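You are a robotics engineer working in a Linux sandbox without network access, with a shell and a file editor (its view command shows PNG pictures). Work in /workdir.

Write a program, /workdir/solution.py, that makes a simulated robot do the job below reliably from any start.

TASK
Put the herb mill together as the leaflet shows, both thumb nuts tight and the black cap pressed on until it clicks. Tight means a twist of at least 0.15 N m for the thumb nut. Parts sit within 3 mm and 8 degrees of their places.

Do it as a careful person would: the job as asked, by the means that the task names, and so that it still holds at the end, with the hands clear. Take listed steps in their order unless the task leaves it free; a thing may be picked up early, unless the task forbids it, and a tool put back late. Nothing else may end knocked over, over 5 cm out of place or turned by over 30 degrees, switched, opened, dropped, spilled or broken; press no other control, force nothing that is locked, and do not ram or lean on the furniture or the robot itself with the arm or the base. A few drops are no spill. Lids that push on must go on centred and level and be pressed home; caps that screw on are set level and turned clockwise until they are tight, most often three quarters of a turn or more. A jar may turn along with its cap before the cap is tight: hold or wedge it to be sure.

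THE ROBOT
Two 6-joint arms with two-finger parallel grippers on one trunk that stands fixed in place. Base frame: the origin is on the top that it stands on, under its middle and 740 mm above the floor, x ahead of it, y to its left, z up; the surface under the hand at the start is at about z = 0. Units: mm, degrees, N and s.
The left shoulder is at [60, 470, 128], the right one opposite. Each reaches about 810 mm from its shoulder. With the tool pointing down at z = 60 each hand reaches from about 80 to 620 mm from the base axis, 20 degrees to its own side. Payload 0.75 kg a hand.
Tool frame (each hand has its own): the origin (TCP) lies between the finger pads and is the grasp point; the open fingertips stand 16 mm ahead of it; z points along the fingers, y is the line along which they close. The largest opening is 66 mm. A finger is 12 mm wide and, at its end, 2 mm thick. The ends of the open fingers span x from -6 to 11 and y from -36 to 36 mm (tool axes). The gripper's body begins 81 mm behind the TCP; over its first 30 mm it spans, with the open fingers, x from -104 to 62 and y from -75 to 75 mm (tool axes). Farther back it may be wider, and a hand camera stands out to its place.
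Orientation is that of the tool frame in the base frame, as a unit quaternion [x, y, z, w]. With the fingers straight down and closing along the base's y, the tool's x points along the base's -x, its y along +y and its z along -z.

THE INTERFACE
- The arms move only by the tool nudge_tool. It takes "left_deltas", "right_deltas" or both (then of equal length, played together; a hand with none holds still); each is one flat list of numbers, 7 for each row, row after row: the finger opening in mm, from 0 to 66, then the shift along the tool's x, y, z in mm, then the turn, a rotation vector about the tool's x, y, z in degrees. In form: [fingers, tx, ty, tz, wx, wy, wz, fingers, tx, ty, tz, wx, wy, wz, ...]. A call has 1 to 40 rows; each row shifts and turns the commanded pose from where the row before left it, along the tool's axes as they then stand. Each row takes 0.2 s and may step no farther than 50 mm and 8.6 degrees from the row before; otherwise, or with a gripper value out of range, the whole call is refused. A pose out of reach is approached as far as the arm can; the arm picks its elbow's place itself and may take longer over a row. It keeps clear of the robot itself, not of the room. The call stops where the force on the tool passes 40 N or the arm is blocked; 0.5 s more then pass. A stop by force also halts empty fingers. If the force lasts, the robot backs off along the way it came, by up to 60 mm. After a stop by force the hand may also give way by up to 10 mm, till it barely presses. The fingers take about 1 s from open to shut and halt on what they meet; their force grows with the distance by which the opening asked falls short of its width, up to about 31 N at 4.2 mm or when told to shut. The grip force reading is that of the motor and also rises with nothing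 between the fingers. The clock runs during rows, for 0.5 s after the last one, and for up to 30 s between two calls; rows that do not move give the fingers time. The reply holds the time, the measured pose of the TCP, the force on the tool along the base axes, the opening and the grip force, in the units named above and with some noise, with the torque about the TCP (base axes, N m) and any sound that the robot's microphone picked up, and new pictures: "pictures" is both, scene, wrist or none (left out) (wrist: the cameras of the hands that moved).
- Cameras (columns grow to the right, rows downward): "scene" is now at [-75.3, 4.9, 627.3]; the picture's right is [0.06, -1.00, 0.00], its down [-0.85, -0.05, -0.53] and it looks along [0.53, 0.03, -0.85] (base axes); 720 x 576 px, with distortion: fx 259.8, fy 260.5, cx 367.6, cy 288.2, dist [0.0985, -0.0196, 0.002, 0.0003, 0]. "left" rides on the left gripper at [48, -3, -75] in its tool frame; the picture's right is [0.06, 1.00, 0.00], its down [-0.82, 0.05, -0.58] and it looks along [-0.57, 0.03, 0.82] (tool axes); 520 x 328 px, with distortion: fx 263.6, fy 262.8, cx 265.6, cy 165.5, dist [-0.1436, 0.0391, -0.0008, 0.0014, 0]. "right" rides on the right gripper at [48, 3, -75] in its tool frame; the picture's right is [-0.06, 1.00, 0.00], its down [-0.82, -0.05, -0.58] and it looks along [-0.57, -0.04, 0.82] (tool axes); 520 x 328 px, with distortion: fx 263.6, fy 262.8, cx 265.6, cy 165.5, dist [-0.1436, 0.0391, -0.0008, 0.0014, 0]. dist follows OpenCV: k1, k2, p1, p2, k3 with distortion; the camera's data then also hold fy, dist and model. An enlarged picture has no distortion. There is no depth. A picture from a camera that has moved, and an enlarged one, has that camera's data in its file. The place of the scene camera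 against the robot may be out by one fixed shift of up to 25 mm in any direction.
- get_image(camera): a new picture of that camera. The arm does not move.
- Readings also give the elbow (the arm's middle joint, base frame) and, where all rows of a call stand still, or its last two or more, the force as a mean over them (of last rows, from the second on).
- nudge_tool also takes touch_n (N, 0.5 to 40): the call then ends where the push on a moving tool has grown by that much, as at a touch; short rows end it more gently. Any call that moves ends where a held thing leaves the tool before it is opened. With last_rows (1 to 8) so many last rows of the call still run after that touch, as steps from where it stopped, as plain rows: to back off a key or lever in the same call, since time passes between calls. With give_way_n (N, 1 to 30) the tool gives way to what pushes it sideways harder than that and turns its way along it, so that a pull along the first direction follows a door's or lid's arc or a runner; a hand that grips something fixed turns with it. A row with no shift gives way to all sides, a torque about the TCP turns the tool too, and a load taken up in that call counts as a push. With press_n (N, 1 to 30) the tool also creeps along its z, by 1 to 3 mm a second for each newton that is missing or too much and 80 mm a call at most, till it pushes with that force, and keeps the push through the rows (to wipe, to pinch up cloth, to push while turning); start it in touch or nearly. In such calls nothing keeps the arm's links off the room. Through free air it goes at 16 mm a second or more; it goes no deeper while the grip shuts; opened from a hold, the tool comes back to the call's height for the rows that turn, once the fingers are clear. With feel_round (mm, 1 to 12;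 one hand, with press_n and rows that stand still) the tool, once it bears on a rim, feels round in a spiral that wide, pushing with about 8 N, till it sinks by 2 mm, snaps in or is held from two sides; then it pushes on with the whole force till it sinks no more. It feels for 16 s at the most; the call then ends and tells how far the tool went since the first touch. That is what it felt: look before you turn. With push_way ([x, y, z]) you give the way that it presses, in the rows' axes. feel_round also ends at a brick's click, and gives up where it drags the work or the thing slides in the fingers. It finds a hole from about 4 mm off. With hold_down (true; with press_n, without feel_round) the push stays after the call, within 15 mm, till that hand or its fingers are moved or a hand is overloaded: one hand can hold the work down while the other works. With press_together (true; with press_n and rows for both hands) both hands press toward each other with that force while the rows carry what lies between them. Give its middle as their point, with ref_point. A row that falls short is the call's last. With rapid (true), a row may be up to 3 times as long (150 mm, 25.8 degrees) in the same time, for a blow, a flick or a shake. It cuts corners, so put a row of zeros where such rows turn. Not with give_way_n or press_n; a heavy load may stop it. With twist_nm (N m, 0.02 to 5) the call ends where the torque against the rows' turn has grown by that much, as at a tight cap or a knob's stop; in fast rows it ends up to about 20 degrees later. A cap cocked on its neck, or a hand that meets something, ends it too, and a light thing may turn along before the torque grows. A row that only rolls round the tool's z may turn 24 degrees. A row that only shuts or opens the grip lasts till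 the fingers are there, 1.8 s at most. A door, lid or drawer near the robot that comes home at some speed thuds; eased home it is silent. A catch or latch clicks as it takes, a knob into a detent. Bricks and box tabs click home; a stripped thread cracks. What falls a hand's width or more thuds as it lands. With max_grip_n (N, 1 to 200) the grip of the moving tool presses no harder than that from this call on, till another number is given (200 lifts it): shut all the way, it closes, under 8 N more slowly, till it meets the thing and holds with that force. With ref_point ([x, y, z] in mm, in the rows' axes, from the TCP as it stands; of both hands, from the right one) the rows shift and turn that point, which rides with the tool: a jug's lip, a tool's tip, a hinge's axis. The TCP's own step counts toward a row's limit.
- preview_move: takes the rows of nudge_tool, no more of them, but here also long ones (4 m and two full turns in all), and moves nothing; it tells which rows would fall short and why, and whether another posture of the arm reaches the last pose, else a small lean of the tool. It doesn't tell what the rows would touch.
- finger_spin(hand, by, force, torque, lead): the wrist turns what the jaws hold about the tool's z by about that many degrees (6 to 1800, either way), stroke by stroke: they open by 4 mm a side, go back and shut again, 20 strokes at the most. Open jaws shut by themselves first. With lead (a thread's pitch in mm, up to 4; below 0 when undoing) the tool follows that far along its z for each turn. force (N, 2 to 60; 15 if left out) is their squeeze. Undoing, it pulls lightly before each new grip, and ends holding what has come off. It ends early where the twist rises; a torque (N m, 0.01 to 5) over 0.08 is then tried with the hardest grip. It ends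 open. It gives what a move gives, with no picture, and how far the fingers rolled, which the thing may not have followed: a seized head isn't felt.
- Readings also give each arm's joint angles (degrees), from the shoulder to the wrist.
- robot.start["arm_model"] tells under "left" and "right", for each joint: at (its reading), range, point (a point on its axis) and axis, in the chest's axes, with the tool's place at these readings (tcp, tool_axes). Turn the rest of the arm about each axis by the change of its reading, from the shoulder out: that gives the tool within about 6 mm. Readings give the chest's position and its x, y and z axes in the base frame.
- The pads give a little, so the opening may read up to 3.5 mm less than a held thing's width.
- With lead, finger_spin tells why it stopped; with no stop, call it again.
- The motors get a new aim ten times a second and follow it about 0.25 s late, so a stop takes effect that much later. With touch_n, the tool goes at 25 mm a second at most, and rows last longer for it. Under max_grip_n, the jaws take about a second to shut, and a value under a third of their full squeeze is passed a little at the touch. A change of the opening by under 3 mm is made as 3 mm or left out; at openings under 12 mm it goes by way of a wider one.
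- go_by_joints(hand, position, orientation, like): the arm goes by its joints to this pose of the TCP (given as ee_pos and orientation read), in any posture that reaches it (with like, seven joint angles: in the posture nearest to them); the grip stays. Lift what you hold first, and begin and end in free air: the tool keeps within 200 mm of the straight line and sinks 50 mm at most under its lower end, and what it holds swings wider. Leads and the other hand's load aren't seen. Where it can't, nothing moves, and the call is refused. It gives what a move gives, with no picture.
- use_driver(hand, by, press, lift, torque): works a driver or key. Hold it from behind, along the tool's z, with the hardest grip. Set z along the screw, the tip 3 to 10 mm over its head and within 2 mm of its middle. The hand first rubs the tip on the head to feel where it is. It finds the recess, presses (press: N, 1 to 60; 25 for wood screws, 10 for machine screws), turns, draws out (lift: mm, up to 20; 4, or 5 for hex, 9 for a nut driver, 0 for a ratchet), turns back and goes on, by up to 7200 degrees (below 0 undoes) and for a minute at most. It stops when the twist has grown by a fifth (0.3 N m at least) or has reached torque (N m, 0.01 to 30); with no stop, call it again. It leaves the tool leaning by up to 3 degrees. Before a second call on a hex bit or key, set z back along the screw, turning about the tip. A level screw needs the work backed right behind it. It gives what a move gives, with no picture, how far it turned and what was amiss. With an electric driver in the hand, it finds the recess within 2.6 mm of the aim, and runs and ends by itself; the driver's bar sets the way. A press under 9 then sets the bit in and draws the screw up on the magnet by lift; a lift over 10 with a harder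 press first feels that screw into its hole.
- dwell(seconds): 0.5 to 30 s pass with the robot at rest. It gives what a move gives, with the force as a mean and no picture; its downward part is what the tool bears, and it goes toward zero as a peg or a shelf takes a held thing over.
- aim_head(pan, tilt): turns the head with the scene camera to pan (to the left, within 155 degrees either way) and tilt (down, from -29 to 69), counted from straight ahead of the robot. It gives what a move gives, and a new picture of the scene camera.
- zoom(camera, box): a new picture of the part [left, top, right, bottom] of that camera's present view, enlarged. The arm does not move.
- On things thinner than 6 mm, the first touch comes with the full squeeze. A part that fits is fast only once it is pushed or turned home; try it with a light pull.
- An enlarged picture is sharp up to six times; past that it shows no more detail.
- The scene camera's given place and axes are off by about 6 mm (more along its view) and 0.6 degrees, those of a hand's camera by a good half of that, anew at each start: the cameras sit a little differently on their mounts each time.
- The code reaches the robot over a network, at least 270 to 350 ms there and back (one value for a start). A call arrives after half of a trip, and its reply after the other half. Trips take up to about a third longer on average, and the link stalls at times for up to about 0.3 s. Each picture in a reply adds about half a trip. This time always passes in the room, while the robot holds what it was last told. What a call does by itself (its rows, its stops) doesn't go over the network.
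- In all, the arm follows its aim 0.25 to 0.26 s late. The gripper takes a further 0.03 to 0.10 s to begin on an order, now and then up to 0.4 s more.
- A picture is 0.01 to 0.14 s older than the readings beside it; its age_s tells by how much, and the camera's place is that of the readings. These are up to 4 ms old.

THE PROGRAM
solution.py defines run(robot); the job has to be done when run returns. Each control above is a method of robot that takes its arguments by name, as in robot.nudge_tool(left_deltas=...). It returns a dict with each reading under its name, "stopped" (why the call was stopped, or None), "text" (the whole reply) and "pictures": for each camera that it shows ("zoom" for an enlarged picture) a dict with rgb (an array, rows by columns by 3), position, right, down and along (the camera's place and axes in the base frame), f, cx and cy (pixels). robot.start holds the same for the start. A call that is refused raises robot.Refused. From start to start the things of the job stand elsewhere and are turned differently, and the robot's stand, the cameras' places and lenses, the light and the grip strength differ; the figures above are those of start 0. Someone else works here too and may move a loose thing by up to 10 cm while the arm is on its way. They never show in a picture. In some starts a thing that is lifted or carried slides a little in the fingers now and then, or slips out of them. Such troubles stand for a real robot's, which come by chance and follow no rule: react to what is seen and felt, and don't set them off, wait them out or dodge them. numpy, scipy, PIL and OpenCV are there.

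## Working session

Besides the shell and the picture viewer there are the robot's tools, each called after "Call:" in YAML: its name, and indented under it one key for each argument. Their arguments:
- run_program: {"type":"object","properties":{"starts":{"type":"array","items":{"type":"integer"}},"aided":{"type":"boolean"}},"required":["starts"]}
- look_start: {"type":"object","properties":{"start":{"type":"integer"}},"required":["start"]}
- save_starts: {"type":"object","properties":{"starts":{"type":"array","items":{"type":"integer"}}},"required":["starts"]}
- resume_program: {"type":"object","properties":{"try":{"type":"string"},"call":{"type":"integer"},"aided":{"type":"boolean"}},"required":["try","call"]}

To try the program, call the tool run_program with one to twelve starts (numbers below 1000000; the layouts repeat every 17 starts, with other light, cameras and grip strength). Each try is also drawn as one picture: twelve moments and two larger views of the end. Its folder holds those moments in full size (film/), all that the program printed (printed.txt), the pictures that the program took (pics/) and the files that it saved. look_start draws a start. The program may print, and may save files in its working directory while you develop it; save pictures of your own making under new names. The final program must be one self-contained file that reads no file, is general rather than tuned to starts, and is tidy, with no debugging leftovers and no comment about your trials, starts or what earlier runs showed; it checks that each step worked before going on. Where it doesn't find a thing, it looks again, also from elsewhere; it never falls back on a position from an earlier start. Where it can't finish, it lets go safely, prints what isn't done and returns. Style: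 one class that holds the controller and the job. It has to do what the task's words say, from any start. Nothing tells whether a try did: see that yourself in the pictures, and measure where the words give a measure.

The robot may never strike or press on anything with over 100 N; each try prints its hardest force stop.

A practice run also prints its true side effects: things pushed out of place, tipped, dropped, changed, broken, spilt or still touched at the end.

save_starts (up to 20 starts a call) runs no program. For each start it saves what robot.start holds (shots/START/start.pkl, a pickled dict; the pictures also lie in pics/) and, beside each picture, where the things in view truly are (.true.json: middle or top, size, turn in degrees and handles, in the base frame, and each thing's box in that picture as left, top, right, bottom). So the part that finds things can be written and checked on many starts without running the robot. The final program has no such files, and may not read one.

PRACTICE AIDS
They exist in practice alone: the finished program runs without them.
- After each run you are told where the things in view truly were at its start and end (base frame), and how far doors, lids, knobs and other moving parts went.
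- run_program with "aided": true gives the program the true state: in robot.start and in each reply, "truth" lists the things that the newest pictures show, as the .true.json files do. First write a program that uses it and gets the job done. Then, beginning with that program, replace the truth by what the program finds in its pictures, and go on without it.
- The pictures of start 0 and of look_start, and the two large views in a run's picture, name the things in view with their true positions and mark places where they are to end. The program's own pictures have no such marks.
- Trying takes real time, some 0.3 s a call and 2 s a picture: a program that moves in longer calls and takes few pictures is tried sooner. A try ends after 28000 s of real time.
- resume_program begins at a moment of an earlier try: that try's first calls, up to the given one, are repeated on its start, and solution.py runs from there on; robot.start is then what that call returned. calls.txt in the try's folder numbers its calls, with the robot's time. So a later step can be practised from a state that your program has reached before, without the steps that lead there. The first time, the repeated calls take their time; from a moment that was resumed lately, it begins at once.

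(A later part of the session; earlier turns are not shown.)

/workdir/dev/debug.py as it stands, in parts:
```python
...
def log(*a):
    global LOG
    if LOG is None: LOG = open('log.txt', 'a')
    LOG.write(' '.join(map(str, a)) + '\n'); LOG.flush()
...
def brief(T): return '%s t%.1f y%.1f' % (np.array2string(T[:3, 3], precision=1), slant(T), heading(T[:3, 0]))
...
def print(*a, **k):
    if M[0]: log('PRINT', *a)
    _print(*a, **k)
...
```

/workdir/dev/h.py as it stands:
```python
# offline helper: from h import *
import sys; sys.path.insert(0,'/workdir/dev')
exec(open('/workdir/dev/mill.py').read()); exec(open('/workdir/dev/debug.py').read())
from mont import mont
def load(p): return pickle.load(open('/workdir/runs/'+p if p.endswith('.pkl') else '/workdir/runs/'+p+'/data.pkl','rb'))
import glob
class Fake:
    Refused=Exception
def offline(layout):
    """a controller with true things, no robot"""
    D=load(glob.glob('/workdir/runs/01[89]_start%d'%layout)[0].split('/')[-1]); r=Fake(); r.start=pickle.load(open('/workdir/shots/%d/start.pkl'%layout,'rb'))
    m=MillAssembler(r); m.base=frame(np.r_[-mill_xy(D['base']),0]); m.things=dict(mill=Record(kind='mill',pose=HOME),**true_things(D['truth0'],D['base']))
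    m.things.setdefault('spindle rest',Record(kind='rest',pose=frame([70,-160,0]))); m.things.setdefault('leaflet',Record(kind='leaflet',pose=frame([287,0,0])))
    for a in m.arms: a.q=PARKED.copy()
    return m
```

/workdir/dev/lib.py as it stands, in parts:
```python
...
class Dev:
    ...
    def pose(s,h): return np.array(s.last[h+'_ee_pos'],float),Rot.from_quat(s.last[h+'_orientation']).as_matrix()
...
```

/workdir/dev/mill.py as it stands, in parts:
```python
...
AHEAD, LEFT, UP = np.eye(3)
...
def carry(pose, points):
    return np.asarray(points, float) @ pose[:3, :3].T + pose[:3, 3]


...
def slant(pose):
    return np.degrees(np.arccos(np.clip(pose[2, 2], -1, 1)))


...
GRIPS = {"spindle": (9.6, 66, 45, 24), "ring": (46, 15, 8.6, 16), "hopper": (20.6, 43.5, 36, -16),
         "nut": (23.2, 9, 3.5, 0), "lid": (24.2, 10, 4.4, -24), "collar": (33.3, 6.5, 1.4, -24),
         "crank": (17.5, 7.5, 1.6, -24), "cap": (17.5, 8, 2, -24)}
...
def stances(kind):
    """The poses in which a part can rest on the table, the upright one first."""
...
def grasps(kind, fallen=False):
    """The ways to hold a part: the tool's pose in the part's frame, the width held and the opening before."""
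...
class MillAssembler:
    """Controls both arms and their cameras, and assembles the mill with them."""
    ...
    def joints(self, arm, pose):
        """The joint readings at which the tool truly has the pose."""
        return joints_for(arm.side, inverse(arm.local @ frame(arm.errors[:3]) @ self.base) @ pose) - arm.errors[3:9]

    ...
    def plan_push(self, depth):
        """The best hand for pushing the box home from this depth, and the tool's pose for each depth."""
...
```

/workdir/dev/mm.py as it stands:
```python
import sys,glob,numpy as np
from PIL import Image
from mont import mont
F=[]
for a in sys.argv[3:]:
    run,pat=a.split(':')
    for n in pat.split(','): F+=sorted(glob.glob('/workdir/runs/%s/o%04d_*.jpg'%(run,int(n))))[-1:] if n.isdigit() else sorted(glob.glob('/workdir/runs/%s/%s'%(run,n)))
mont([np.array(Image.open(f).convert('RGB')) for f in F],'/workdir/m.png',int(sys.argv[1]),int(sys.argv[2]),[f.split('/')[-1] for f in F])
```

```bash
cd /workdir/dev; cat > t31.py <<'E'
from h import *
def rest(run,tag):
    m=MillAssembler.__new__(MillAssembler); vars(m).update(pickle.load(open(f'/workdir/runs/{run}/st/{tag}.pkl','rb')))
    m.state={'left_gripper_width':m.arms[0].opening,'right_gripper_width':m.arms[1].opening}; return m
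if __name__=='__main__':
    m=rest('043_start11','572')
    print(brief(m.things['box'].pose))
    d=m.things['box'].pose[0,3]+102
    arm,tool_at=m.plan_push(d)
    for at in np.linspace(d,88,6):
        T=tool_at(at); print(arm.side,round(at),'tip',carry(T,UP*16),'z',T[:3,2],'y',T[:3,1],m.joints(arm,T).round())
    for run,tag in (('043_start1',None),('043_start13',None),('043_start5',None)):
        os.system(f"grep 'PLAN.*nut\|PRINT\|inspect nut\|STOCK' ../runs/{run}/log.txt | cut -c1-200 | head -24; echo")
E
python3 t31.py; sed -n '572,594p' ../runs/043_start11/calls.txt; python3 mm.py 2 700 043_start11:576,594
```

```text
PRINT Attempt 1 at the ring failed: the ring is not where it was.
STOCK {'hopper': '[ 34.6 379.5  -0.1] t0.1 y75.5', 'box': '[-214.8  202.3   -0.4] t0.2 y8.1', 'lid': '[-134.6  315.9    0.1] t0.1 y-0.0', 'spindle rest': '[  69.  -159.8    0. ] t0.1 y-0.2', 'collar':
PLAN first nut right cost 5.4 lean 8 to [-120.  -90.    0.] w 23.2 [array([ 38.,  -2., 136.,   1.,  54.,  -2.]), array([ 66.,  32.,  83.,  10.,  62., 111.])]
 #151 inspect nut q 0.93/1.00 [-104.7 -405.2   -3. ] t0.1 y-0.0 | true [-106. -405.    0.] t0 y44
 #153 inspect nut q 0.85/1.00 [-104.6 -404.9   -2.4] t0.2 y-0.0 | true [-106. -405.    0.] t0 y44
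PRINT Attempt 1 at the first nut failed: the first nut slipped out of the fingers.
STOCK {'box': '[-214.7  202.5   -0.6] t0.3 y8.1', 'lid': '[-134.6  315.9    0.2] t0.2 y-0.0', 'spindle rest': '[  69.  -159.8    0. ] t0.1 y-0.2', 'collar': '[-124.6  -20.4    0. ] t0.0 y-0.0', 'cap':
PLAN first nut right cost 4.5 lean 0 to [-120.  -90.    0.] w 23.2 [array([ 59.,  21., 102.,   2.,  57., -12.]), array([69., 34., 80.,  2., 67., -2.])]
 #170 inspect nut q 0.78/1.00 [ -76.7 -193.9   -5.9] t0.2 y-0.0 | true [ -77. -194.    0.] t180 y17
 #172 inspect nut q 0.73/1.00 [ -77.  -193.8   -6.3] t0.4 y-0.0 | true [ -77. -194.    0.] t180 y17
 #189 inspect nut q 0.80/1.00 [-120.8  -87.5   -6.6] t0.5 y-0.0 | true [-121.  -88.    0.] t180 y18
PRINT Attempt 2 at the first nut failed: no hand can bring the first nut to its place.
STOCK {'box': '[-214.7  202.6   -0.8] t0.4 y8.1', 'lid': '[-134.7  315.8    0.2] t0.3 y-0.0', 'spindle rest': '[  69.  -159.8    0. ] t0.2 y-0.2', 'collar': '[-124.6  -20.5    0.1] t0.0 y-0.0', 'cap':
PRINT Attempt 3 at the first nut failed: no hand can bring the first nut to its place.
STOCK {'box': '[-214.6  202.7   -1. ] t0.5 y8.1', 'lid': '[-134.7  315.8    0.3] t0.3 y-0.0', 'spindle rest': '[  69.  -159.9    0. ] t0.2 y-0.2', 'collar': '[-124.6  -20.5    0.1] t0.1 y-0.0', 'cap':
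PRINT Attempt 4 at the first nut failed: no hand can bring the first nut to its place.
STOCK {'box': '[-214.6  202.8   -1.2] t0.5 y8.1', 'lid': '[-134.7  315.8    0.3] t0.3 y-0.0', 'spindle rest': '[  69.  -159.9    0. ] t0.2 y-0.2', 'collar': '[-124.7  -20.5    0.1] t0.1 y-0.0', 'cap':
PRINT Attempt 5 at the first nut failed: no hand can bring the first nut to its place.
STOCK {'box': '[-214.5  202.9   -1.3] t0.5 y8.1', 'lid': '[-134.7  315.8    0.3] t0.4 y-0.0', 'spindle rest': '[  69.  -159.9    0. ] t0.3 y-0.3', 'collar': '[-124.7  -20.5    0.1] t0.1 y-0.0', 'cap':
PRINT Attempt 6 at the first nut failed: no hand can bring the first nut to its place.
PRINT Giving up: the first nut could not be fitted.
PRINT Not done: first nut, second nut, lid, collar, crank, cap, box.

PLAN first nut right cost 5.1 lean 8 to [-126.  -80.    0.] w 23.2 [array([ 43.,   3., 131.,  -6.,  57.,   1.]), array([ 69.,  35.,  79.,   3.,  65., 112.])]
 #148 inspect nut q 0.90/1.00 [ -95.2 -384.8   -0.2] t0.1 y0.0 | true [ -98. -383.    0.] t0 y-37
 #150 inspect nut q 0.73/1.00 [ -95.5 -385.1    0.6] t0.1 y-0.0 | true [ -98. -383.    0.] t0 y-37
 #161 inspect nut q 0.99/1.00 [-125.4  -80.1   -4.1] t0.4 y-90.0 | true [-127.  -76.    0.] t0 y-128
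PRINT Attempt 1 at the first nut failed: no hand can bring the first nut to its place.
STOCK {'box': '[-207.8  167.5   -0. ] t0.1 y-144.9', 'lid': '[  1.5 318.7   0. ] t0.1 y-0.0', 'spindle rest': '[  68.9 -159.6    0.1] t0.1 y-0.2', 'crank': '[-245.3 -249.3    0.1] t0.0 y-72.9', 'colla
PRINT Attempt 2 at the first nut failed: no hand can bring the first nut to its place.
STOCK {'box': '[-207.8  167.5   -0. ] t0.1 y-144.9', 'lid': '[  1.5 318.7   0.1] t0.1 y-0.0', 'spindle rest': '[  68.9 -159.6    0.1] t0.1 y-0.2', 'crank': '[-245.3 -249.3    0.1] t0.1 y-72.9', 'colla
PRINT Attempt 3 at the first nut failed: no hand can bring the first nut to its place.
STOCK {'box': '[-207.8  167.5   -0.1] t0.1 y-144.9', 'lid': '[  1.5 318.7   0.1] t0.1 y-0.0', 'spindle rest': '[  68.9 -159.6    0.1] t0.1 y-0.2', 'crank': '[-245.3 -249.3    0.2] t0.1 y-72.9', 'colla
PRINT Attempt 4 at the first nut failed: no hand can bring the first nut to its place.
STOCK {'box': '[-207.8  167.5   -0.1] t0.2 y-144.9', 'lid': '[  1.5 318.6   0.1] t0.2 y-0.0', 'spindle rest': '[  68.9 -159.6    0.1] t0.2 y-0.2', 'crank': '[-245.4 -249.3    0.2] t0.1 y-72.9', 'colla
PRINT Attempt 5 at the first nut failed: no hand can bring the first nut to its place.
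STOCK {'box': '[-207.8  167.5   -0.1] t0.2 y-144.9', 'lid': '[  1.4 318.6   0.1] t0.2 y-0.0', 'spindle rest': '[  68.9 -159.6    0.1] t0.2 y-0.2', 'crank': '[-245.4 -249.3    0.3] t0.1 y-72.9', 'colla
PRINT Attempt 6 at the first nut failed: no hand can bring the first nut to its place.
PRINT Giving up: the first nut could not be fitted.
PRINT Not done: first nut, second nut, lid, collar, crank, cap, box.

PLAN first nut right cost 9.8 lean 0 to [  0. -60.  82.] w 23.2 [array([ 39.,  13., 116.,  -3.,  54.,   6.]), array([ 64.,  45.,  44.,  -3.,  94., -29.])]
 #143 inspect nut q 0.95/1.00 [  38.2 -333.3   -0.8] t0.2 y-0.0 | true [  35. -332.    0.] t0 y58
 #145 inspect nut q 0.89/1.00 [  38.  -333.4   -0.6] t0.3 y-0.0 | true [  35. -332.    0.] t0 y58
PLAN second nut right cost 5.8 lean 16 to [ -94. -119.    0.] w 23.2 [array([ 65.,  17., 111.,  13.,  63.,  52.]), array([64., 29., 91., 15., 63., 82.])]
 #244 inspect nut q 0.99/1.00 [-137.3 -214.3   -2. ] t0.1 y0.0 | true [-139. -212.    0.] t0 y86
 #246 inspect nut q 0.97/1.00 [-136.7 -214.3   -2.8] t0.4 y0.0 | true [-139. -212.    0.] t0 y86
 #256 inspect nut q 0.98/1.00 [ -93.1 -117.7   -3. ] t0.2 y-30.0 | true [ -94. -115.    0.] t0 y55
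PLAN second nut right cost 5.8 lean 16 to [ -94. -119.    0.] w 23.2 [array([65., 27., 95., 15., 57., 96.]), array([65., 26., 95., 16., 57., 96.])]
 #259 inspect nut q 0.99/1.00 [ -93.4 -118.2   -3. ] t0.3 y-30.0 | true [ -94. -115.    0.] t0 y55
 #261 inspect nut q 0.96/1.00 [ -93.  -118.4   -2.9] t0.5 y-30.0 | true [ -94. -115.    0.] t0 y55
 #272 inspect nut q 0.98/1.00 [ -95.  -117.8   -3.2] t0.2 y-30.0 | true [ -96. -115.    0.] t0 y56
PLAN second nut right cost 5.8 lean 16 to [ -94. -119.    0.] w 23.2 [array([65., 27., 95., 15., 57., 96.]), array([65., 26., 95., 16., 57., 96.])]
 #275 inspect nut q 1.00/1.00 [ -95.  -118.1   -3.1] t0.2 y-30.0 | true [ -96. -115.    0.] t0 y56
 #277 inspect nut q 0.96/1.00 [ -94.8 -118.3   -2.9] t0.5 y-30.0 | true [ -96. -115.    0.] t0 y56
 #287 inspect nut q 0.99/1.00 [ -92.8 -118.6   -3.6] t0.2 y-30.0 | true [ -94. -115.    0.] t0 y56
PLAN second nut right cost 6.6 lean 32 to [ -94. -119.    0.] w 23.2 [array([ 58.,  27., 100.,  37.,  56.,  75.]), array([ 58.,  26., 100.,  37.,  56.,  75.])]
 #290 inspect nut q 0.94/1.00 [ -92.6 -118.2   -3. ] t0.2 y-30.0 | true [ -94. -115.    0.] t0 y56
 #292 inspect nut q 0.94/1.00 [ -92.9 -118.5   -3.2] t0.4 y-30.0 | true [ -94. -115.    0.] t0 y56
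 #302 inspect nut q 0.91/1.00 [ -94.7 -117.3   -3.1] t0.1 y-30.0 | true [ -96. -114.    0.] t0 y57
PRINT Attempt 1 at the second nut failed: no hand can bring the second nut to its place.
STOCK {'box': '[-104.   155.6    0. ] t0.1 y-136.6', 'lid': '[-93.6 330.    0.1] t0.1 y-0.0', 'spindle rest': '[  69.  -159.8    0.1] t0.1 y-0.1', 'crank': '[-156.8  -82.7    0. ] t0.0 y179.7', 'colla
PLAN second nut right cost 5.8 lean 16 to [ -94. -119.    0.] w 23.2 [array([65., 27., 95., 15., 57., 96.]), array([65., 26., 95., 16., 57., 96.])]
 #313 inspect nut q 1.00/1.00 [ -94.7 -117.4   -2.8] t0.2 y-30.0 | true [ -96. -114.    0.] t0 y57
 #315 inspect nut q 1.00/1.00 [ -94.4 -117.9   -3. ] t0.6 y-30.0 | true [ -96. -114.    0.] t0 y57

[-86.9  -0.9   8. ] t0.8 y-0.2
left 15 tip [-152.47   -2.18   23.09] z [-0.13 -0.48 -0.87] y [-0.22 -0.84  0.5 ] [  72.   14.  116.   32.   28. -153.]
left 30 tip [-135.52   -2.09   23.35] z [-0.05 -0.5  -0.87] y [-0.09 -0.86  0.5 ] [  72.   14.  117.   27.   24. -140.]
left 44 tip [-119.63   -1.94   23.63] z [ 0.03 -0.5  -0.87] y [ 0.05 -0.86  0.5 ] [  72.   14.  117.   18.   21. -124.]
left 59 tip [-104.78   -1.75   23.9 ] z [ 0.1  -0.49 -0.87] y [ 0.18 -0.85  0.5 ] [  73.   14.  117.    5.   19. -104.]
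left 73 tip [-88.99  -1.53  24.16] z [ 0.18 -0.47 -0.87] y [ 0.31 -0.81  0.5 ] [ 73.  14. 116.  -8.  20. -83.]
left 88 tip [-73.25  -1.3   24.4 ] z [ 0.25 -0.43 -0.87] y [ 0.43 -0.75  0.5 ] [ 73.  15. 114. -20.  22. -65.]
572 1382.5 s nudge_tool
573 1389.5 s nudge_tool
574 1398.8 s nudge_tool
575 1400.4 s nudge_tool
576 1400.8 s zoom
577 1404.4 s nudge_tool
578 1405.7 s nudge_tool
579 1407.0 s nudge_tool
580 1408.3 s nudge_tool
581 1409.5 s nudge_tool
582 1410.8 s nudge_tool
583 1412.1 s nudge_tool
584 1413.4 s nudge_tool
585 1414.7 s nudge_tool
586 1416.1 s nudge_tool
587 1417.4 s nudge_tool
588 1418.8 s nudge_tool
589 1420.0 s nudge_tool
590 1421.5 s nudge_tool
591 1424.9 s nudge_tool
592 1426.9 s nudge_tool
593 1433.7 s nudge_tool
594 1434.2 s zoom/workdir/dev/t31.py:13: SyntaxWarning: invalid escape sequence '\|'
  os.system(f"grep 'PLAN.*nut\|PRINT\|inspect nut\|STOCK' ../runs/{run}/log.txt | cut -c1-200 | head -24; echo")
```

View /workdir/m.png

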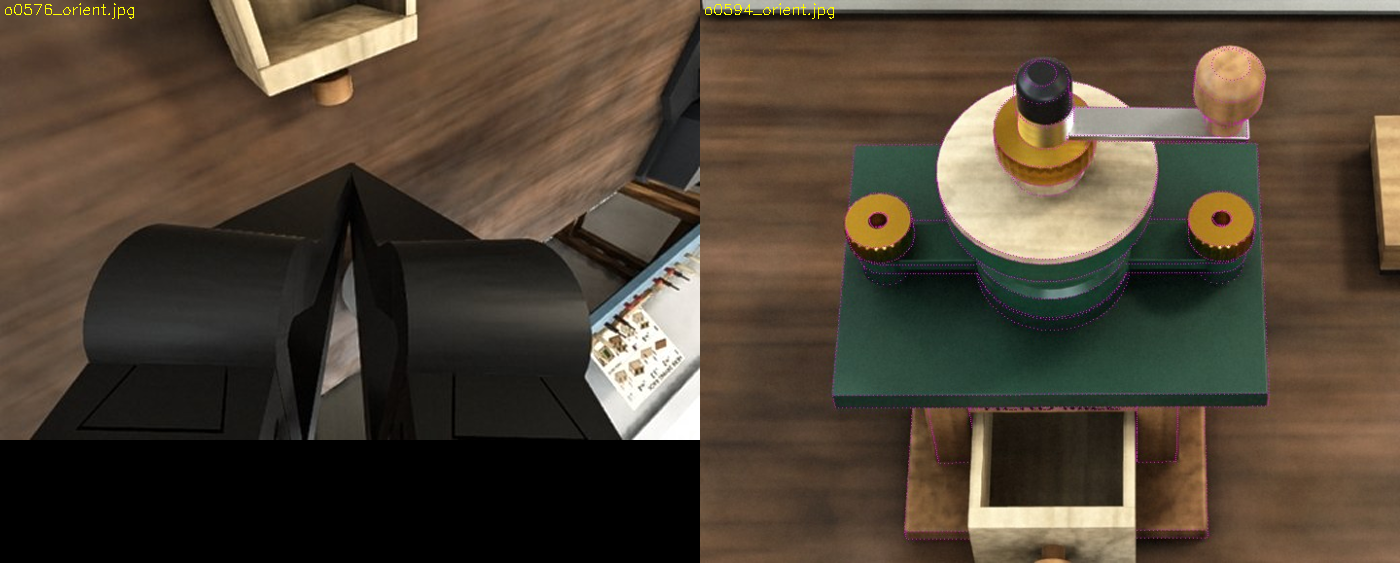

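```bash
cd /workdir/dev; cat mm.py mont.py; ls ../runs/018_start7 ../runs/018_start7/pics | head -40; grep -v "stops so far" ../runs/043_start14/log.txt | head -30 | cut -c1-220
```

```text
import sys,glob,numpy as np
from PIL import Image
from mont import mont
F=[]
for a in sys.argv[3:]:
    run,pat=a.split(':')
    for n in pat.split(','): F+=sorted(glob.glob('/workdir/runs/%s/o%04d_*.jpg'%(run,int(n))))[-1:] if n.isdigit() else sorted(glob.glob('/workdir/runs/%s/%s'%(run,n)))
mont([np.array(Image.open(f).convert('RGB')) for f in F],'/workdir/m.png',int(sys.argv[1]),int(sys.argv[2]),[f.split('/')[-1] for f in F])
import sys,pickle,numpy as np,cv2
from PIL import Image
def pics(path):
    L=pickle.load(open(path+'/log.pkl','rb'))['log']
    out=[]
    for l in L:
        for k,p in (l['reply'].get('pictures') or {}).items():
            p=dict(p); p['tag']=l.get('tag',''); p['state']=l['state']; p['cam']=l['args'].get('camera',k); out.append(p)
    return out
def mont(ims,name,cols=3,w=None,labels=None):
    ims=[np.ascontiguousarray(i) for i in ims]
    if w: ims=[cv2.resize(i,(w,int(round(i.shape[0]*w/i.shape[1]))),interpolation=cv2.INTER_AREA if w<i.shape[1] else cv2.INTER_CUBIC) for i in ims]
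    H=max(i.shape[0] for i in ims); W=max(i.shape[1] for i in ims)
    rows=-(-len(ims)//cols); o=np.zeros((rows*H,cols*W,3),np.uint8)
    for k,i in enumerate(ims):
        y,x=k//cols*H,k%cols*W; o[y:y+i.shape[0],x:x+i.shape[1]]=i if i.ndim==3 else i[...,None]
        if labels: cv2.putText(o,str(labels[k]),(x+3,y+14),0,0.5,(255,255,0),1)
    Image.fromarray(o).save(name)
if __name__=='__main__':
    P=[p for p in pics(sys.argv[1]) if any(p['tag'].startswith(t) for t in sys.argv[2].split(','))]
    mont([p['rgb'] for p in P],'/workdir/m.png',int(sys.argv[3]) if len(sys.argv)>3 else 3,int(sys.argv[4]) if len(sys.argv)>4 else None,[p['tag'] for p in P])
../runs/018_start7:
calls.txt
data.pkl
film
film.png
pics
printed.txt
solution.py

../runs/018_start7/pics:
000_left.json
000_left.png
000_right.json
000_right.png
000_scene.json
000_scene.png
001_scene.json
001_scene.png
007_scene.json
007_scene.png
008_zoom.json
008_zoom.png
009_scene.json
009_scene.png
010_zoom.json
010_zoom.png
011_zoom.json
011_zoom.png
012_zoom.json
012_zoom.png
013_zoom.json
013_zoom.png
014_zoom.json
014_zoom.png
015_zoom.json
015_zoom.png
016_zoom.json
016_zoom.png
missing [] [array([-4.66,  5.96, -1.2 , -0.47,  0.  , -0.16,  0.98,  1.5 , -0.66, -1.98, -0.36,  0.77,  0.35, -0.28, -0.01]), array([-3.27,  2.79, -1.17,  1.78,  0.15, -0.08, -4.02, -0.53, -2.16, -6.7 , -0.41,  1.08,  0.
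=== checkpoint ready call 48 clock 109.7 cpu 23
PLAN spindle left cost 4.5 lean 48 to [ 0.  0. 53.] w 9.6 [array([  49.,   38.,   75.,   34.,  100., -134.]), array([  40.,   16.,  102.,   53.,   64., -105.])]
 #51 inspect spindle q 0.82/0.55 [-62.3   9.4   7.4] t0.1 y0.0 | true [-60.   8.   8.] t0 y-167
 #53 inspect spindle q 0.71/0.55 [-64.    9.4   7.6] t0.2 y0.0 | true [-60.   8.   8.] t0 y-167
 #55 settle t130 tool [-55.3  10.2  81.8] F [-2.   2.1 -1. ] Mz 0.00 w 23.0 lag [ 0.  -1.1 -0.6  0.6  0.3  0.1]
 #58 regard spindle q 0.71/0.77 [-67.2  10.8  28.6] t1.2 y-0.3 | true [-63.   8.  28.] t2 y-166
 #58 regard spindle q 0.74/0.78 [-69.2  10.7  28.6] t3.2 y-0.2 | true [-63.   8.  28.] t2 y-166
PRINT Attempt 1 at the spindle failed: no clear way for the left arm.
=== checkpoint trouble58 call 58 clock 134.6 cpu 31
 #60 regard spindle q 0.76/0.90 [-70.1  10.3  51.7] t1.8 y-0.5 | true [-66.   7.  51.] t4 y-167
 #60 regard spindle q 0.71/0.89 [-68.8  10.6  51.7] t1.9 y-0.5 | true [-66.   7.  51.] t4 y-167
 #62 regard spindle q 0.74/0.90 [ -32.5 -146.4   19. ] t0.3 y30.4 | true [ -29. -147.   18.] t2 y-138
 #62 regard spindle q 0.76/0.90 [ -33.6 -147.4   18.7] t1.6 y30.4 | true [ -29. -147.   18.] t2 y-138
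 #63 bring t151 [ -34.2 -142.7    0.5] t1.0 y30.3 F [ 5.1 -3.5  6.8] Mz -0.03 w 9.0 lag [ 0.1 -0.8 -0.  -0.1 -0.2 -0.4]
 #65 let_go t156 tool [   1.6 -119.2  109.4] F [-5.7  7.7 -0.2] Mz 0.03 w 23.0 lag [-0.2 -0.7 -0.7  0.3 -0.   0.1]
 #66 inspect spindle q 0.24/0.82 [ -28.1 -149.4    0. ] t0.1 y30.0 | true [  37. -109.  -12.] t97 y24
PRINT While putting a part back, the spindle is not where it was.
 #75 orient q 0.86 [-0.07  0.08 -0.09 -0.   -0.01 -0.01]
 #75 search_mill spindle q 0.19/1.00 [ 0.4 -1.1 66.8] t0.8 y0.0 | true [  37. -109.  -12.] t97 y24
 #75 search_mill spindle q 0.19/1.00 [ 1.7 -2.6 65. ] t0.9 y-0.0 | true [  37. -109.  -12.] t97 y24
 #75 search_mill spindle q 0.18/1.00 [ 0.4 -2.7 66.8] t0.9 y-0.0 | true [  37. -109.  -12.] t97 y24
STOCK {'hopper': '[121.6 306.9  -0. ] t0.0 y-0.4', 'box': '[-149.3 -123.1   -0. ] t0.1 y-91.9', 'lid': '[-58.2 186.4   0.1] t0.1 y-0.0', 'spindle rest': '[  69.1 -160.     0. ] t0.1 y-0.2', 'crank': '[ -20.  -319.1    0.
=== checkpoint stock90 call 90 clock 225.7 cpu 55
PRINT Attempt 2 at the spindle failed: no hand can bring the spindle to its place.
=== checkpoint trouble90 call 90 clock 225.7 cpu 61
 #98 orient q 0.86 [-0.07  0.22 -0.05 -0.02 -0.01 -0.01]
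 #98 search_mill spindle q 0.19/1.00 [ 1.7 -2.6 65. ] t0.7 y-0.0 | true [  37. -109.  -12.] t97 y24
 #98 search_mill spindle q 0.19/1.00 [ 2.9 -2.7 63.2] t0.5 y-0.0 | true [  37. -109.  -12.] t97 y24
 #98 search_mill spindle q 0.20/1.00 [-2.8 -2.8 71. ] t0.4 y0.0 | true [  37. -109.  -12.] t97 y24
```

```bash
cd /workdir/dev; python3 mm.py 2 800 018_start7:pics/008_zoom.png 018_start8:pics/000_scene.png 019_start14:pics/008_zoom.png 018_start7:pics/000_left.png
```

```text
(no output)
```

View /workdir/m.png

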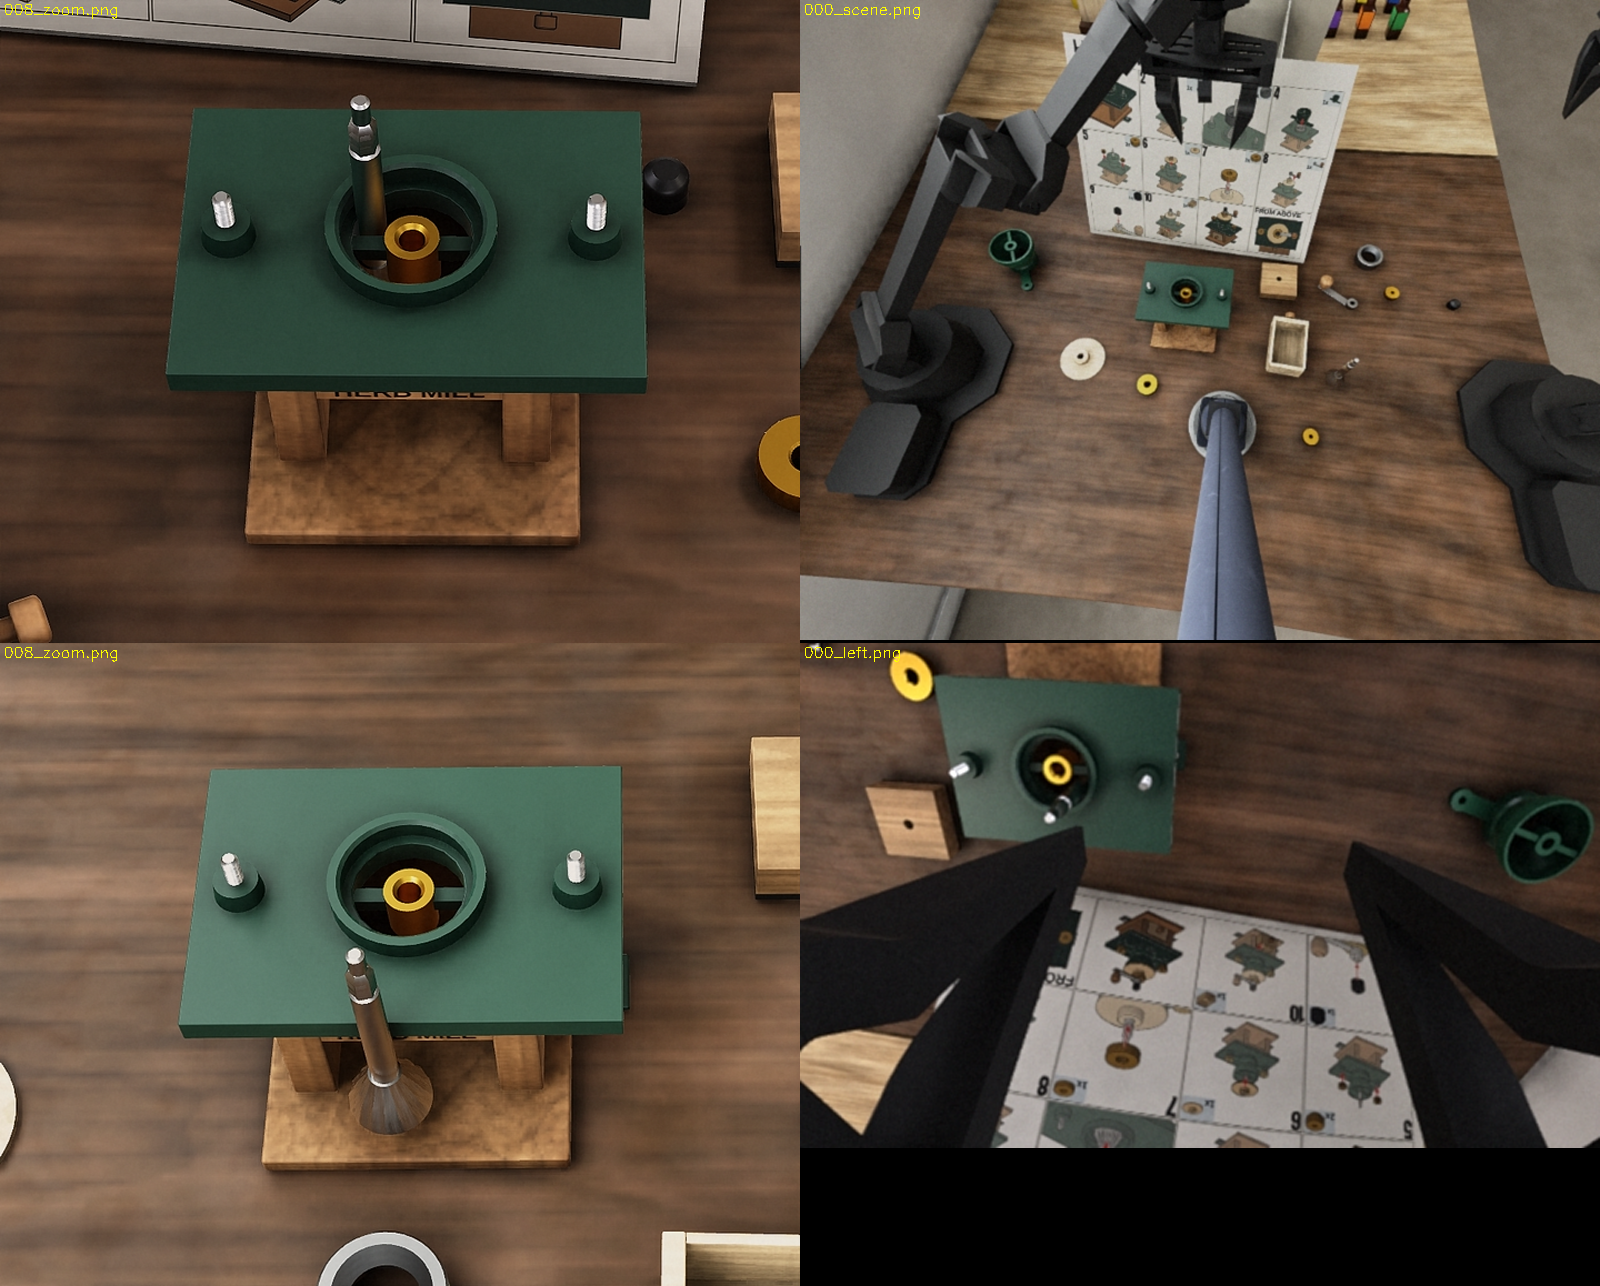

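```bash
cd /workdir/runs; for d in 04[123]_start* 03[0-9]_start3 02[0-9]_start*; do [ -f $d/log.txt ] && grep -H -B3 "left the tool\|slipped" $d/log.txt | grep "left the tool\|slipped\|regard\|bring\|settle" | cut -c1-210 | tail -12; done 2>/dev/null | head -70
```

```text
043_start0/log.txt- #131 regard hopper q 0.85/0.76 [ -1.1   0.1 129. ] t0.1 y90.0 | true [ -1.   0. 129.] t1 y90
043_start0/log.txt- #131 regard hopper q 0.84/0.76 [ -1.    0.  128.7] t0.1 y90.0 | true [ -1.   0. 129.] t1 y90
043_start0/log.txt- #138 settle t290 [  0.3   0.1 135.9] t0.0 y90.0 F [ 1.9 -1.6 -2.7] Mz -0.03 w 18.7 lag [ 0.  -1.9 -1.1  0.2  0.1  0.3]
043_start0/log.txt:  #139 nudge_tool stopped in row 9 (left hand): the held thing left the tool; the commanded pose is now the measured one
043_start0/log.txt:PRINT Attempt 1 at the hopper failed: the hopper slipped out of the fingers.
043_start0/log.txt- #276 settle t699 tool [ 104.9 -367.4   17.9] F [1.  0.1 0.7] Mz 0.04 w 37.4 lag [ 0.1 -0.9 -0.4  0.  -0.2 -0.1]
043_start0/log.txt- #279 regard nut q 0.77/1.00 [ 102.2 -369.6   19.6] t0.7 y-0.2 | true [ 101. -370.   21.] t1 y-11
043_start0/log.txt- #279 regard nut q 0.75/1.00 [ 102.2 -369.6   19.5] t0.8 y-0.2 | true [ 101. -370.   21.] t1 y-11
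043_start0/log.txt:  #280 nudge_tool heard: thud | stopped in row 34 (right hand): the held thing left the tool; the commanded pose is now the measured one
043_start0/log.txt:PRINT Attempt 1 at the second nut failed: the second nut slipped out of the fingers.
043_start1/log.txt- #154 settle t337 tool [-103.8 -403.7   17.2] F [0.2 0.8 1.3] Mz -0.01 w 36.9 lag [ 0.3 -0.3  0.1 -0.4 -0.1  0.5]
043_start1/log.txt- #157 regard nut q 0.70/1.00 [-104.8 -405.    22.5] t0.4 y0.1 | true [-106. -404.   25.] t0 y44
043_start1/log.txt- #157 regard nut q 0.66/1.00 [-104.7 -404.9   23.6] t3.4 y0.1 | true [-106. -404.   25.] t0 y44
043_start1/log.txt:  #158 nudge_tool stopped in row 17 (right hand): the held thing left the tool; the commanded pose is now the measured one
043_start1/log.txt:PRINT Attempt 1 at the first nut failed: the first nut slipped out of the fingers.
043_start12/log.txt- #422 settle t1080 tool [-99.  -19.   17.8] F [ 0.   2.9 -0.4] Mz 0.00 w 31.9 lag [-0.  -1.3 -1.   0.2  0.3 -0.1]
043_start12/log.txt:  #424 nudge_tool stops so far: 1, the hardest at 40 N | stopped in row 7 (right hand): the held thing left the tool; the commanded pose is now the measured one
043_start12/log.txt:PRINT Attempt 1 at the crank failed: the crank slipped out of the fingers.
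043_start5/log.txt- #460 settle t978 tool [ -98.4 -115.2   18.3] F [-1.4  6.  -0.6] Mz 0.04 w 37.9 lag [-0.3 -1.3  0.7  0.1 -0.6 -0.6]
043_start5/log.txt- #463 regard nut q 0.86/1.00 [ -98.8 -117.7   25.1] t0.5 y-30.0 | true [ -98. -117.   26.] t0 y30
043_start5/log.txt- #463 regard nut q 0.86/1.00 [ -98.8 -117.7   25.1] t0.5 y-30.0 | true [ -98. -117.   26.] t0 y30
043_start5/log.txt:  #464 nudge_tool stopped in row 7 (left hand): the held thing left the tool; the commanded pose is now the measured one
043_start5/log.txt:PRINT Attempt 4 at the second nut failed: the second nut slipped out of the fingers.
022_start0/log.txt:  #66 nudge_tool stopped in row 13 (left hand): the held thing left the tool; the commanded pose is now the measured one
022_start0/log.txt:<run_path>.Trouble: the left arm was stopped: stopped in row 13 (left hand): the held thing left the tool; the commanded pose is now the measured one
024_start6/log.txt- #114 settle t239 tool [122.3 358.6  50.2] F [ 0.3 -0.3  1.5] Mz 0.03 w 34.5 lag [-0.3 -0.  -0.3  0.3  0.1 -0. ]
024_start6/log.txt:  #116 nudge_tool stopped in row 9 (left hand): the held thing left the tool; the commanded pose is now the measured one
024_start6/log.txt:    raise Trouble(f"the {name} slipped out of the fingers")
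024_start6/log.txt:<run_path>.Trouble: the hopper slipped out of the fingers
```

```bash
cd /workdir/dev; cat t26.py; python3 - <<'E'
from h import *
for k in GRIPS.keys()|{'box'}: print(k,[(round(slant(s)),round(s[2,3],1)) for s in stances(k)], len(grasps(k)), len(grasps(k,True)))
s=pickle.load(open('/workdir/shots/0/start.pkl','rb')); print([j['range'] for j in s['arm_model']['left']['joints']] if 'joints' in s['arm_model']['left'] else s['arm_model']['left'])
E
```

```text
from h import *
import time,sys
for L in map(int,sys.argv[1:]):
  m=offline(L); s='L%d:'%L; t=time.time()
  for n in ORDER:
    k=KIND[n]
    if n not in m.things: s+=' %s?'%n; m.things[n]=Record(kind=k,pose=m.seats(n)[0].pose); m.fitted.append(n); continue
    if k=='box': seats=[seat_at(slot(depth), slot(-12), raised(slot(-12), 70), cost=150 / depth) for depth in (16, 24, 36, 48)]
    else: seats=m.seats(n)
    ch=[g for g in grasps(k) if k!='nut' or slant(g.pose)>179]
    E=m.holds(n,seats,ch); p=m.best_hold(E,m.things[n].pose,m.surroundings([n])); s+=' '+n[:3]+':'
    if not p and E:
      try: r=m.plan_relay(n,E); s+='R%.0f,'%r.cost; p=m.best_hold(E,r.seat.pose,m.surroundings([n]))
      except Trouble: s+='NORELAY'
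    s+='%s%.0f/%.0f'%(p.arm.side[0],p.cost,180-slant(p.grasp.pose)) if p else 'NONE(%d)'%len(E)
    if k=='box':
      d=p.seat.pose[0,3]+102 if p else 24
      if p: s+=' w%.0f d%.0f'%(p.grasp.width,d)
      try: a,w=m.plan_push(d); s+=' push '+a.side[0]
      except Trouble: s+=' NOPUSH'
    m.things[n].pose=p.seat.pose if p else seats[0].pose; m.fitted.append(n)
  print(s,'%.0fs'%(time.time()-t),flush=True)
hopper [(0, np.float64(0.0)), (180, np.float64(48.0)), (77, np.float64(27.3)), (77, np.float64(27.3)), (77, np.float64(27.3)), (77, np.float64(27.3)), (120, np.float64(55.3)), (120, np.float64(55.3)), (120, np.float64(55.3)), (120, np.float64(55.3))] 130 130
crank [(0, np.float64(0.0)), (74, np.float64(8.7)), (74, np.float64(8.7)), (161, np.float64(14.3)), (152, np.float64(14.8)), (152, np.float64(14.8)), (79, np.float64(64.0))] 215 253
lid [(0, np.float64(0.0)), (180, np.float64(15.0))] 360 360
nut [(0, np.float64(0.0)), (180, np.float64(14.0)), (44, np.float64(5.0)), (90, np.float64(11.6))] 360 456
spindle [(0, np.float64(0.0)), (97, np.float64(16.6)), (180, np.float64(115.0))] 360 456
collar [(0, np.float64(0.0)), (180, np.float64(10.0)), (90, np.float64(16.3))] 360 456
cap [(0, np.float64(0.0)), (180, np.float64(15.0)), (90, np.float64(8.8)), (136, np.float64(14.3))] 360 456
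box [(0, np.float64(0.0)), (180, np.float64(38.0)), (90, np.float64(29.0)), (90, np.float64(29.0)), (90, np.float64(52.5)), (90, np.float64(52.5))] 140 140
ring [(0, np.float64(0.0)), (180, np.float64(20.0)), (90, np.float64(23.0))] 360 456
{'at': [50.88, 11.69, 0.0, 71.15, 0.02, 98.3, 50.62], 'range': [[-175.0, 175.0], [-104.0, 70.0], [0.0, 0.0], [2.0, 178.0], [-175.0, 175.0], [-105.0, 126.0], [-175.0, 175.0]], 'point': [[60.0, 470.0, -48.0], [60.0, 470.0, 0.0], [60.0, 470.0, 0.0], [135.2, 377.6, 281.7], [260.4, 223.6, 306.7], [323.0, 146.6, 319.1], [321.6, 148.3, 214.4]], 'axis': [[0.0, 0.0, -1.0], [0.7758, 0.6309, 0.0], [0.0, 0.0, 0.0], [0.7758, 0.6309, 0.0], [-0.626, 0.7698, -0.1246], [0.7759, 0.6309, -0.0004], [0.0129, -0.0153, 0.9998]], 'slides': [False, False, False, False, False, False, False], 'tcp': [320.5, 149.7, 119.4], 'tool_axes': [[-0.9999, 0.0038, 0.0122], [0.0039, 0.9999, 0.0153], [-0.0121, 0.0153, -0.9998]]}
```

```bash
cd /workdir/runs; for d in 010_start8 011_start8 017_start8 012_start0 013_start0; do echo "== $d"; head -c 2500 $d/printed.txt; done; grep -l "preview_move" */solution.py
```

```text
== 010_start8
EXC
== 011_start8
EXC
== 017_start8
== 012_start0
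EXC
== 013_start0
013_start0/solution.py
016_start0/solution.py
017_start8/solution.py
```

```bash
cd /workdir/runs; ls 017_start8 016_start0; tail -42 017_start8/solution.py | cut -c1-260; head -c 3000 017_start8/log.txt
```

```text
016_start0:
calls.txt
film
film.png
out.txt
pics
printed.txt
solution.py

017_start8:
calls.txt
film
film.png
out.txt
pics
printed.txt
solution.py
import sys,re; sys.path.insert(0,'/workdir/dev')
from lib import *
from arm import *
np.set_printoptions(precision=1,suppress=True,linewidth=220)
def run(robot):
    d=Dev(robot); out=open('out.txt','w')
    def sync(h,q):
        T=fk(h,np.array(q,float)); d.call('go_by_joints',hand=h,position=list(T[:3,3]),orientation=list(Rot.from_matrix(T[:3,:3]).as_quat())); d.cmd[h]=(T[:3,3],T[:3,:3])
    def scan(a,b,full=False):
        d.cmd[h]=c0; a=np.array(a,float); b=np.array(b,float); qs=np.r_[np.linspace(q0,a,11)[1:],np.linspace(a,b,31)[1:]]; r=[]
        for q in qs: T=fk(h,q); r+=d.rows(h,T[:3,3],T[:3,:3],n=1)
        t=robot.preview_move(**{h+'_deltas':[float(x) for k in r for x in k]})['text']
        m=re.search(r'\(row (\d+)',t)
        print(h,b,(qs[int(m.group(1))-1],t[m.start():][:260 if full else 75]) if m else 'ok',file=out)
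    for h,o in(('left','right'),('right','left')):
        sync(o,[20,-20,70,0,100,0]); q0=np.array([55,9,85,0,70,0.]); sync(h,q0); c0=d.cmd[h]
        for q2,q3 in((-50,120),(0,100),(45,40),(60,40)): scan([70,q2,q3,0,80,0],[85,q2,q3,0,80,0])
        scan([0,0,100,0,80,0],[-100,0,100,0,80,0])
        if h=='left':
            for q1 in(82,90,100,115,130): scan([70,-20,120,0,80,0],[q1,-20,120,0,80,0],True)
    out.close()head: cannot open '017_start8/log.txt' for reading: No such file or directory
```

```bash
cd /workdir/runs; cat 017_start8/out.txt; head -c 3500 016_start0/out.txt; ls 013_start0; head -c 1500 013_start0/out.txt
```

```text
left [ 85. -50. 120.   0.  80.   0.] ok
left [ 85.   0. 100.   0.  80.   0.] (array([ 77.5,   0. , 100. ,   0. ,  80. ,   0. ]), "(row 25: the arm would meet the robot's body; short by 3.0 mm and 1.0 degre")
left [85. 45. 40.  0. 80.  0.] (array([77.5, 45. , 40. ,  0. , 80. ,  0. ]), "(row 25: the arm would meet the robot's body; short by 6.0 mm and 0.0 degre")
left [85. 60. 40.  0. 80.  0.] (array([77.5, 60. , 40. ,  0. , 80. ,  0. ]), "(row 25: the arm would meet the robot's body; short by 5.0 mm and 1.0 degre")
left [-100.    0.  100.    0.   80.    0.] (array([-66.7,   0. , 100. ,   0. ,  80. ,   0. ]), "(row 30: the arm would meet the robot's body; short by 6.0 mm and 1.0 degre")
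left [ 82. -20. 120.   0.  80.   0.] ok
left [ 90. -20. 120.   0.  80.   0.] (array([ 80., -20., 120.,   0.,  80.,   0.]), "(row 25: the arm would meet the robot's body; short by 3.0 mm and 1.0 degrees; no clear posture reaches the last pose from here; it does with the tool turned by [0.0, 30.0, 0.0] degrees about the base axes)")
left [100. -20. 120.   0.  80.   0.] (array([ 78., -20., 120.,   0.,  80.,   0.]), "(row 18: the arm would meet the robot's body; short by 4.0 mm and 1.0 degrees; no clear posture reaches the last pose from here)")
left [115. -20. 120.   0.  80.   0.] (array([ 77.5, -20. , 120. ,   0. ,  80. ,   0. ]), "(row 15: the arm would meet the robot's body; short by 3.0 mm and 1.0 degrees; no clear posture reaches the last pose from here)")
left [130. -20. 120.   0.  80.   0.] (array([ 78., -20., 120.,   0.,  80.,   0.]), "(row 14: the arm would meet the robot's body; short by 6.0 mm and 1.0 degrees; no clear posture reaches the last pose from here)")
right [ 85. -50. 120.   0.  80.   0.] ok
right [ 85.   0. 100.   0.  80.   0.] (array([ 77.5,   0. , 100. ,   0. ,  80. ,   0. ]), "(row 25: the arm would meet the robot's body; short by 3.0 mm and 1.0 degre")
right [85. 45. 40.  0. 80.  0.] (array([77.5, 45. , 40. ,  0. , 80. ,  0. ]), "(row 25: the arm would meet the robot's body; short by 5.0 mm and 0.0 degre")
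right [85. 60. 40.  0. 80.  0.] (array([77.5, 60. , 40. ,  0. , 80. ,  0. ]), "(row 25: the arm would meet the robot's body; short by 5.0 mm and 1.0 degre")
right [-100.    0.  100.    0.   80.    0.] (array([-66.7,   0. , 100. ,   0. ,  80. ,   0. ]), "(row 30: the arm would meet the robot's body; short by 7.0 mm and 1.0 degre")
[ 33.  19.  78.  30.  79. -87.] [ 77.  19.  78. -30.  79.  85.] ok
[77. 19. 78.  0. 79.  0.] [ 77.  19.  78. -60.  79.   0.] ok
[77. 19. 78.  0. 79.  0.] [ 77.  19.  78.   0.  79. 160.] ok
[55.  9. 65.  0. 30.  0.] [ 55.   9.  65.   0.  30. 160.] ok
[55.  9. 65.  0. 30.  0.] [  55.    9.   65.    0.   30. -160.] ok
[55.  9. 65.  0. 80.  0.] [ 55.   9.  65.   0.  80. 160.] ok
[55.  9. 65.  0. 80.  0.] [  55.    9.   65.    0.   80. -160.] ok
[ 55.   9.  65.   0. 100.   0.] [ 55.   9.  65.   0. 100. 160.] ok
[ 55.   9.  65.   0. 100.   0.] [  55.    9.   65.    0.  100. -160.] ok
[ 55.   9.  65.   0. 116.   0.] [ 55.   9.  65.   0. 116. 160.] ok
[ 55.   9.  65.   0. 116.   0.] [  55.    9.   65.    0.  116. -160.] ok
[55.  9. 65.  0. 80.  0.] [ 55.   9.  65. 100.  80.   0.] ok
[55.  9. 65.  0. 80.  0.] [  55.    9.   65. -100.   80.    0.] ok
[55. 19. 78.  0. 79.  0.] [145.  19.  78.   0.  79.   0.] (array([79., 19., 78.,  0., 79.,  0.]), array([149.,  13., 156.]), ' row 18, 19, 20, 21, 22, 23, 24, 25, 26, 27, 28, 29, 30, 31, 32, 33, 34, 35, 36, 37, 38, 39, 40 (row 18: the arm would meet')
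[ 55.   0. 100.   0.  80.   0.] [145.   0. 100.   0.  80.   0.] (array([ 79.,   0., 100.,   0.,  80.,   0.]), array([128., 122., 176.]), ' row 18, 19, 20, 21, 22, 23, 24, 25, 26, 27, 28, 29, 30, 31, 32, 33, 34, 35, 36, 37, 38, 39, 40 (row 18: the arm would meet')
[ 55. -20. 120.   0.  80.   0.] [145. -20. 120.   0.  80.   0.] (array([ 79., -20., 120.,   0.,  80.,   0.]), array([107., 226., 178.]), ' row 18, 19, 20, 21, 22, 23, 24, 25, 26, 27, 28, 29, 30, 31, 32, 33, 34, 35, 36, 37, 38, 39, 40 (row 18: the arm would meet')
[55. 35. 50.  0. 90.  0.] [145.  35.  50.   0.  90.   0.] (array([79., 35., 50.,  0., 90.,  0.]), array([162., -57., 167.]), ' row 18, 19, 20, 21, 22, 23, 24, 25, 26, 27, 28, 29, 30, 31, 32, 33, 34, 35, 36, 37, 38, 39, 40 (row 18: the arm would meet')
[ 55.  20. 100.   0.  30.   0.] [145.  20. 100.   0.  30.   0.] (array([ 79.,  20., 100.,   0.,  30.,   0.]), array([159., -39.,  67.]), ' row 18, 19, 20, 21, 22, 23, 24, 25, 26, 27, 28, 29, 30, 31, 32, 33, 34, 35, 36, 37, 38, 39, 40 (row 18: the arm would meet')
[ 20.   0. 100.   0.  80.   0.] [ 20. -30. 165.   0.  45.   0.] (array([ 20., -28., 161.,   0.,  47.,   0.]), array([184., 425.,  18.]), " row 38, 39, 40 (row 38: the arm would meet the robot's body; short by 9.0 mm and 0.0 degrees; no clear posture reaches the")
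[ 20.   0. 100.   0.  80.   0.] [ 20. -10. 140.   0. 110.   0.] ok
[ 20.   0. 100.   0.  80.   0.] [ 20.  25. 125.   0.  30.   0.] ok
calls.txt
film
film.png
out.txt
pics
printed.txt
solution.py
{'stopped': None, 'text': 'left hand would fall short: row 2 (row 2: joint 5 at its end (1 is at the shoulder); short by 630.0 mm and 0.0 degrees; no clear posture reaches the last pose from here)', 'left hand would fall short': 'row 2 (row 2: joint 5 at its end (1 is at the shoulder); short by 630.0 mm and 0.0 degrees; no clear posture reaches the last pose from here)', 'pictures': {}}
joint 6 0.1 
 [[ 0.   -0.01 -0.02 -0.2  -0.21 -0.22 -0.23 -0.24 -0.25 -0.25 -0.24 -0.24 -0.27 -0.27]
 [-0.03 -0.04 -0.06 -0.07 -0.08 -0.21 -0.22 -0.24 -0.25 -0.25 -0.26 -0.26 -0.27 -0.28]
 [ 0.03  0.05  0.07  0.08  0.1   0.2   0.22  0.24  0.24  0.22  0.21  0.21  0.23  0.21]
 [-0.    0.    0.01  0.07  0.07  0.1   0.1   0.11  0.11  0.11  0.04  0.04  0.21  0.21]
 [-0.01 -0.01 -0.01 -0.01 -0.01 -0.14 -0.14 -0.14 -0.13 -0.11 -0.21 -0.21 -0.2  -0.18]
 [ 0.   -0.01 -0.02 -0.22 -0.23  0.01  0.   -0.01 -0.02 -0.02  0.11  0.11  0.72  0.72]]
joint 4 0.1 
 [[-0.03 -0.04 -0.04 -0.02 -0.02 -0.03 -0.02  0.    0.02  0.02  0.02  0.02  0.03  0.03]
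 [-0.   -0.02 -0.02 -0.09 -0.09 -0.1  -0.12 -0.15 -0.16 -0.17 -0.17 -0.17 -0.16 -0.16]
 [-0.02 -0.02 -0.05  0.03  0.01  0.01  0.02  0.02  0.04  0.02  0.02  0.02 -0.02 -0.04]
 [ 0.05  0.06  0.06  0.    0.    0.01  0.    0.38  0.33  0.33  0.33  0.63  0.63  0.63]
 [ 0.13  0.14  0.18  0.06  0.08  0.1   0.09  0.11  0.    0.02  0.02  0.16  0.18  0.2 ]
 [-0.04 -0.05 -0.05 -0.02 -0.02 -0.03 -0.01 -0.08 -0.05 -0.05 -0.05 -0.01 -0.    0.  ]]
joint 5 0.1 
 [[ 0.15  0.15  0.14  0
```

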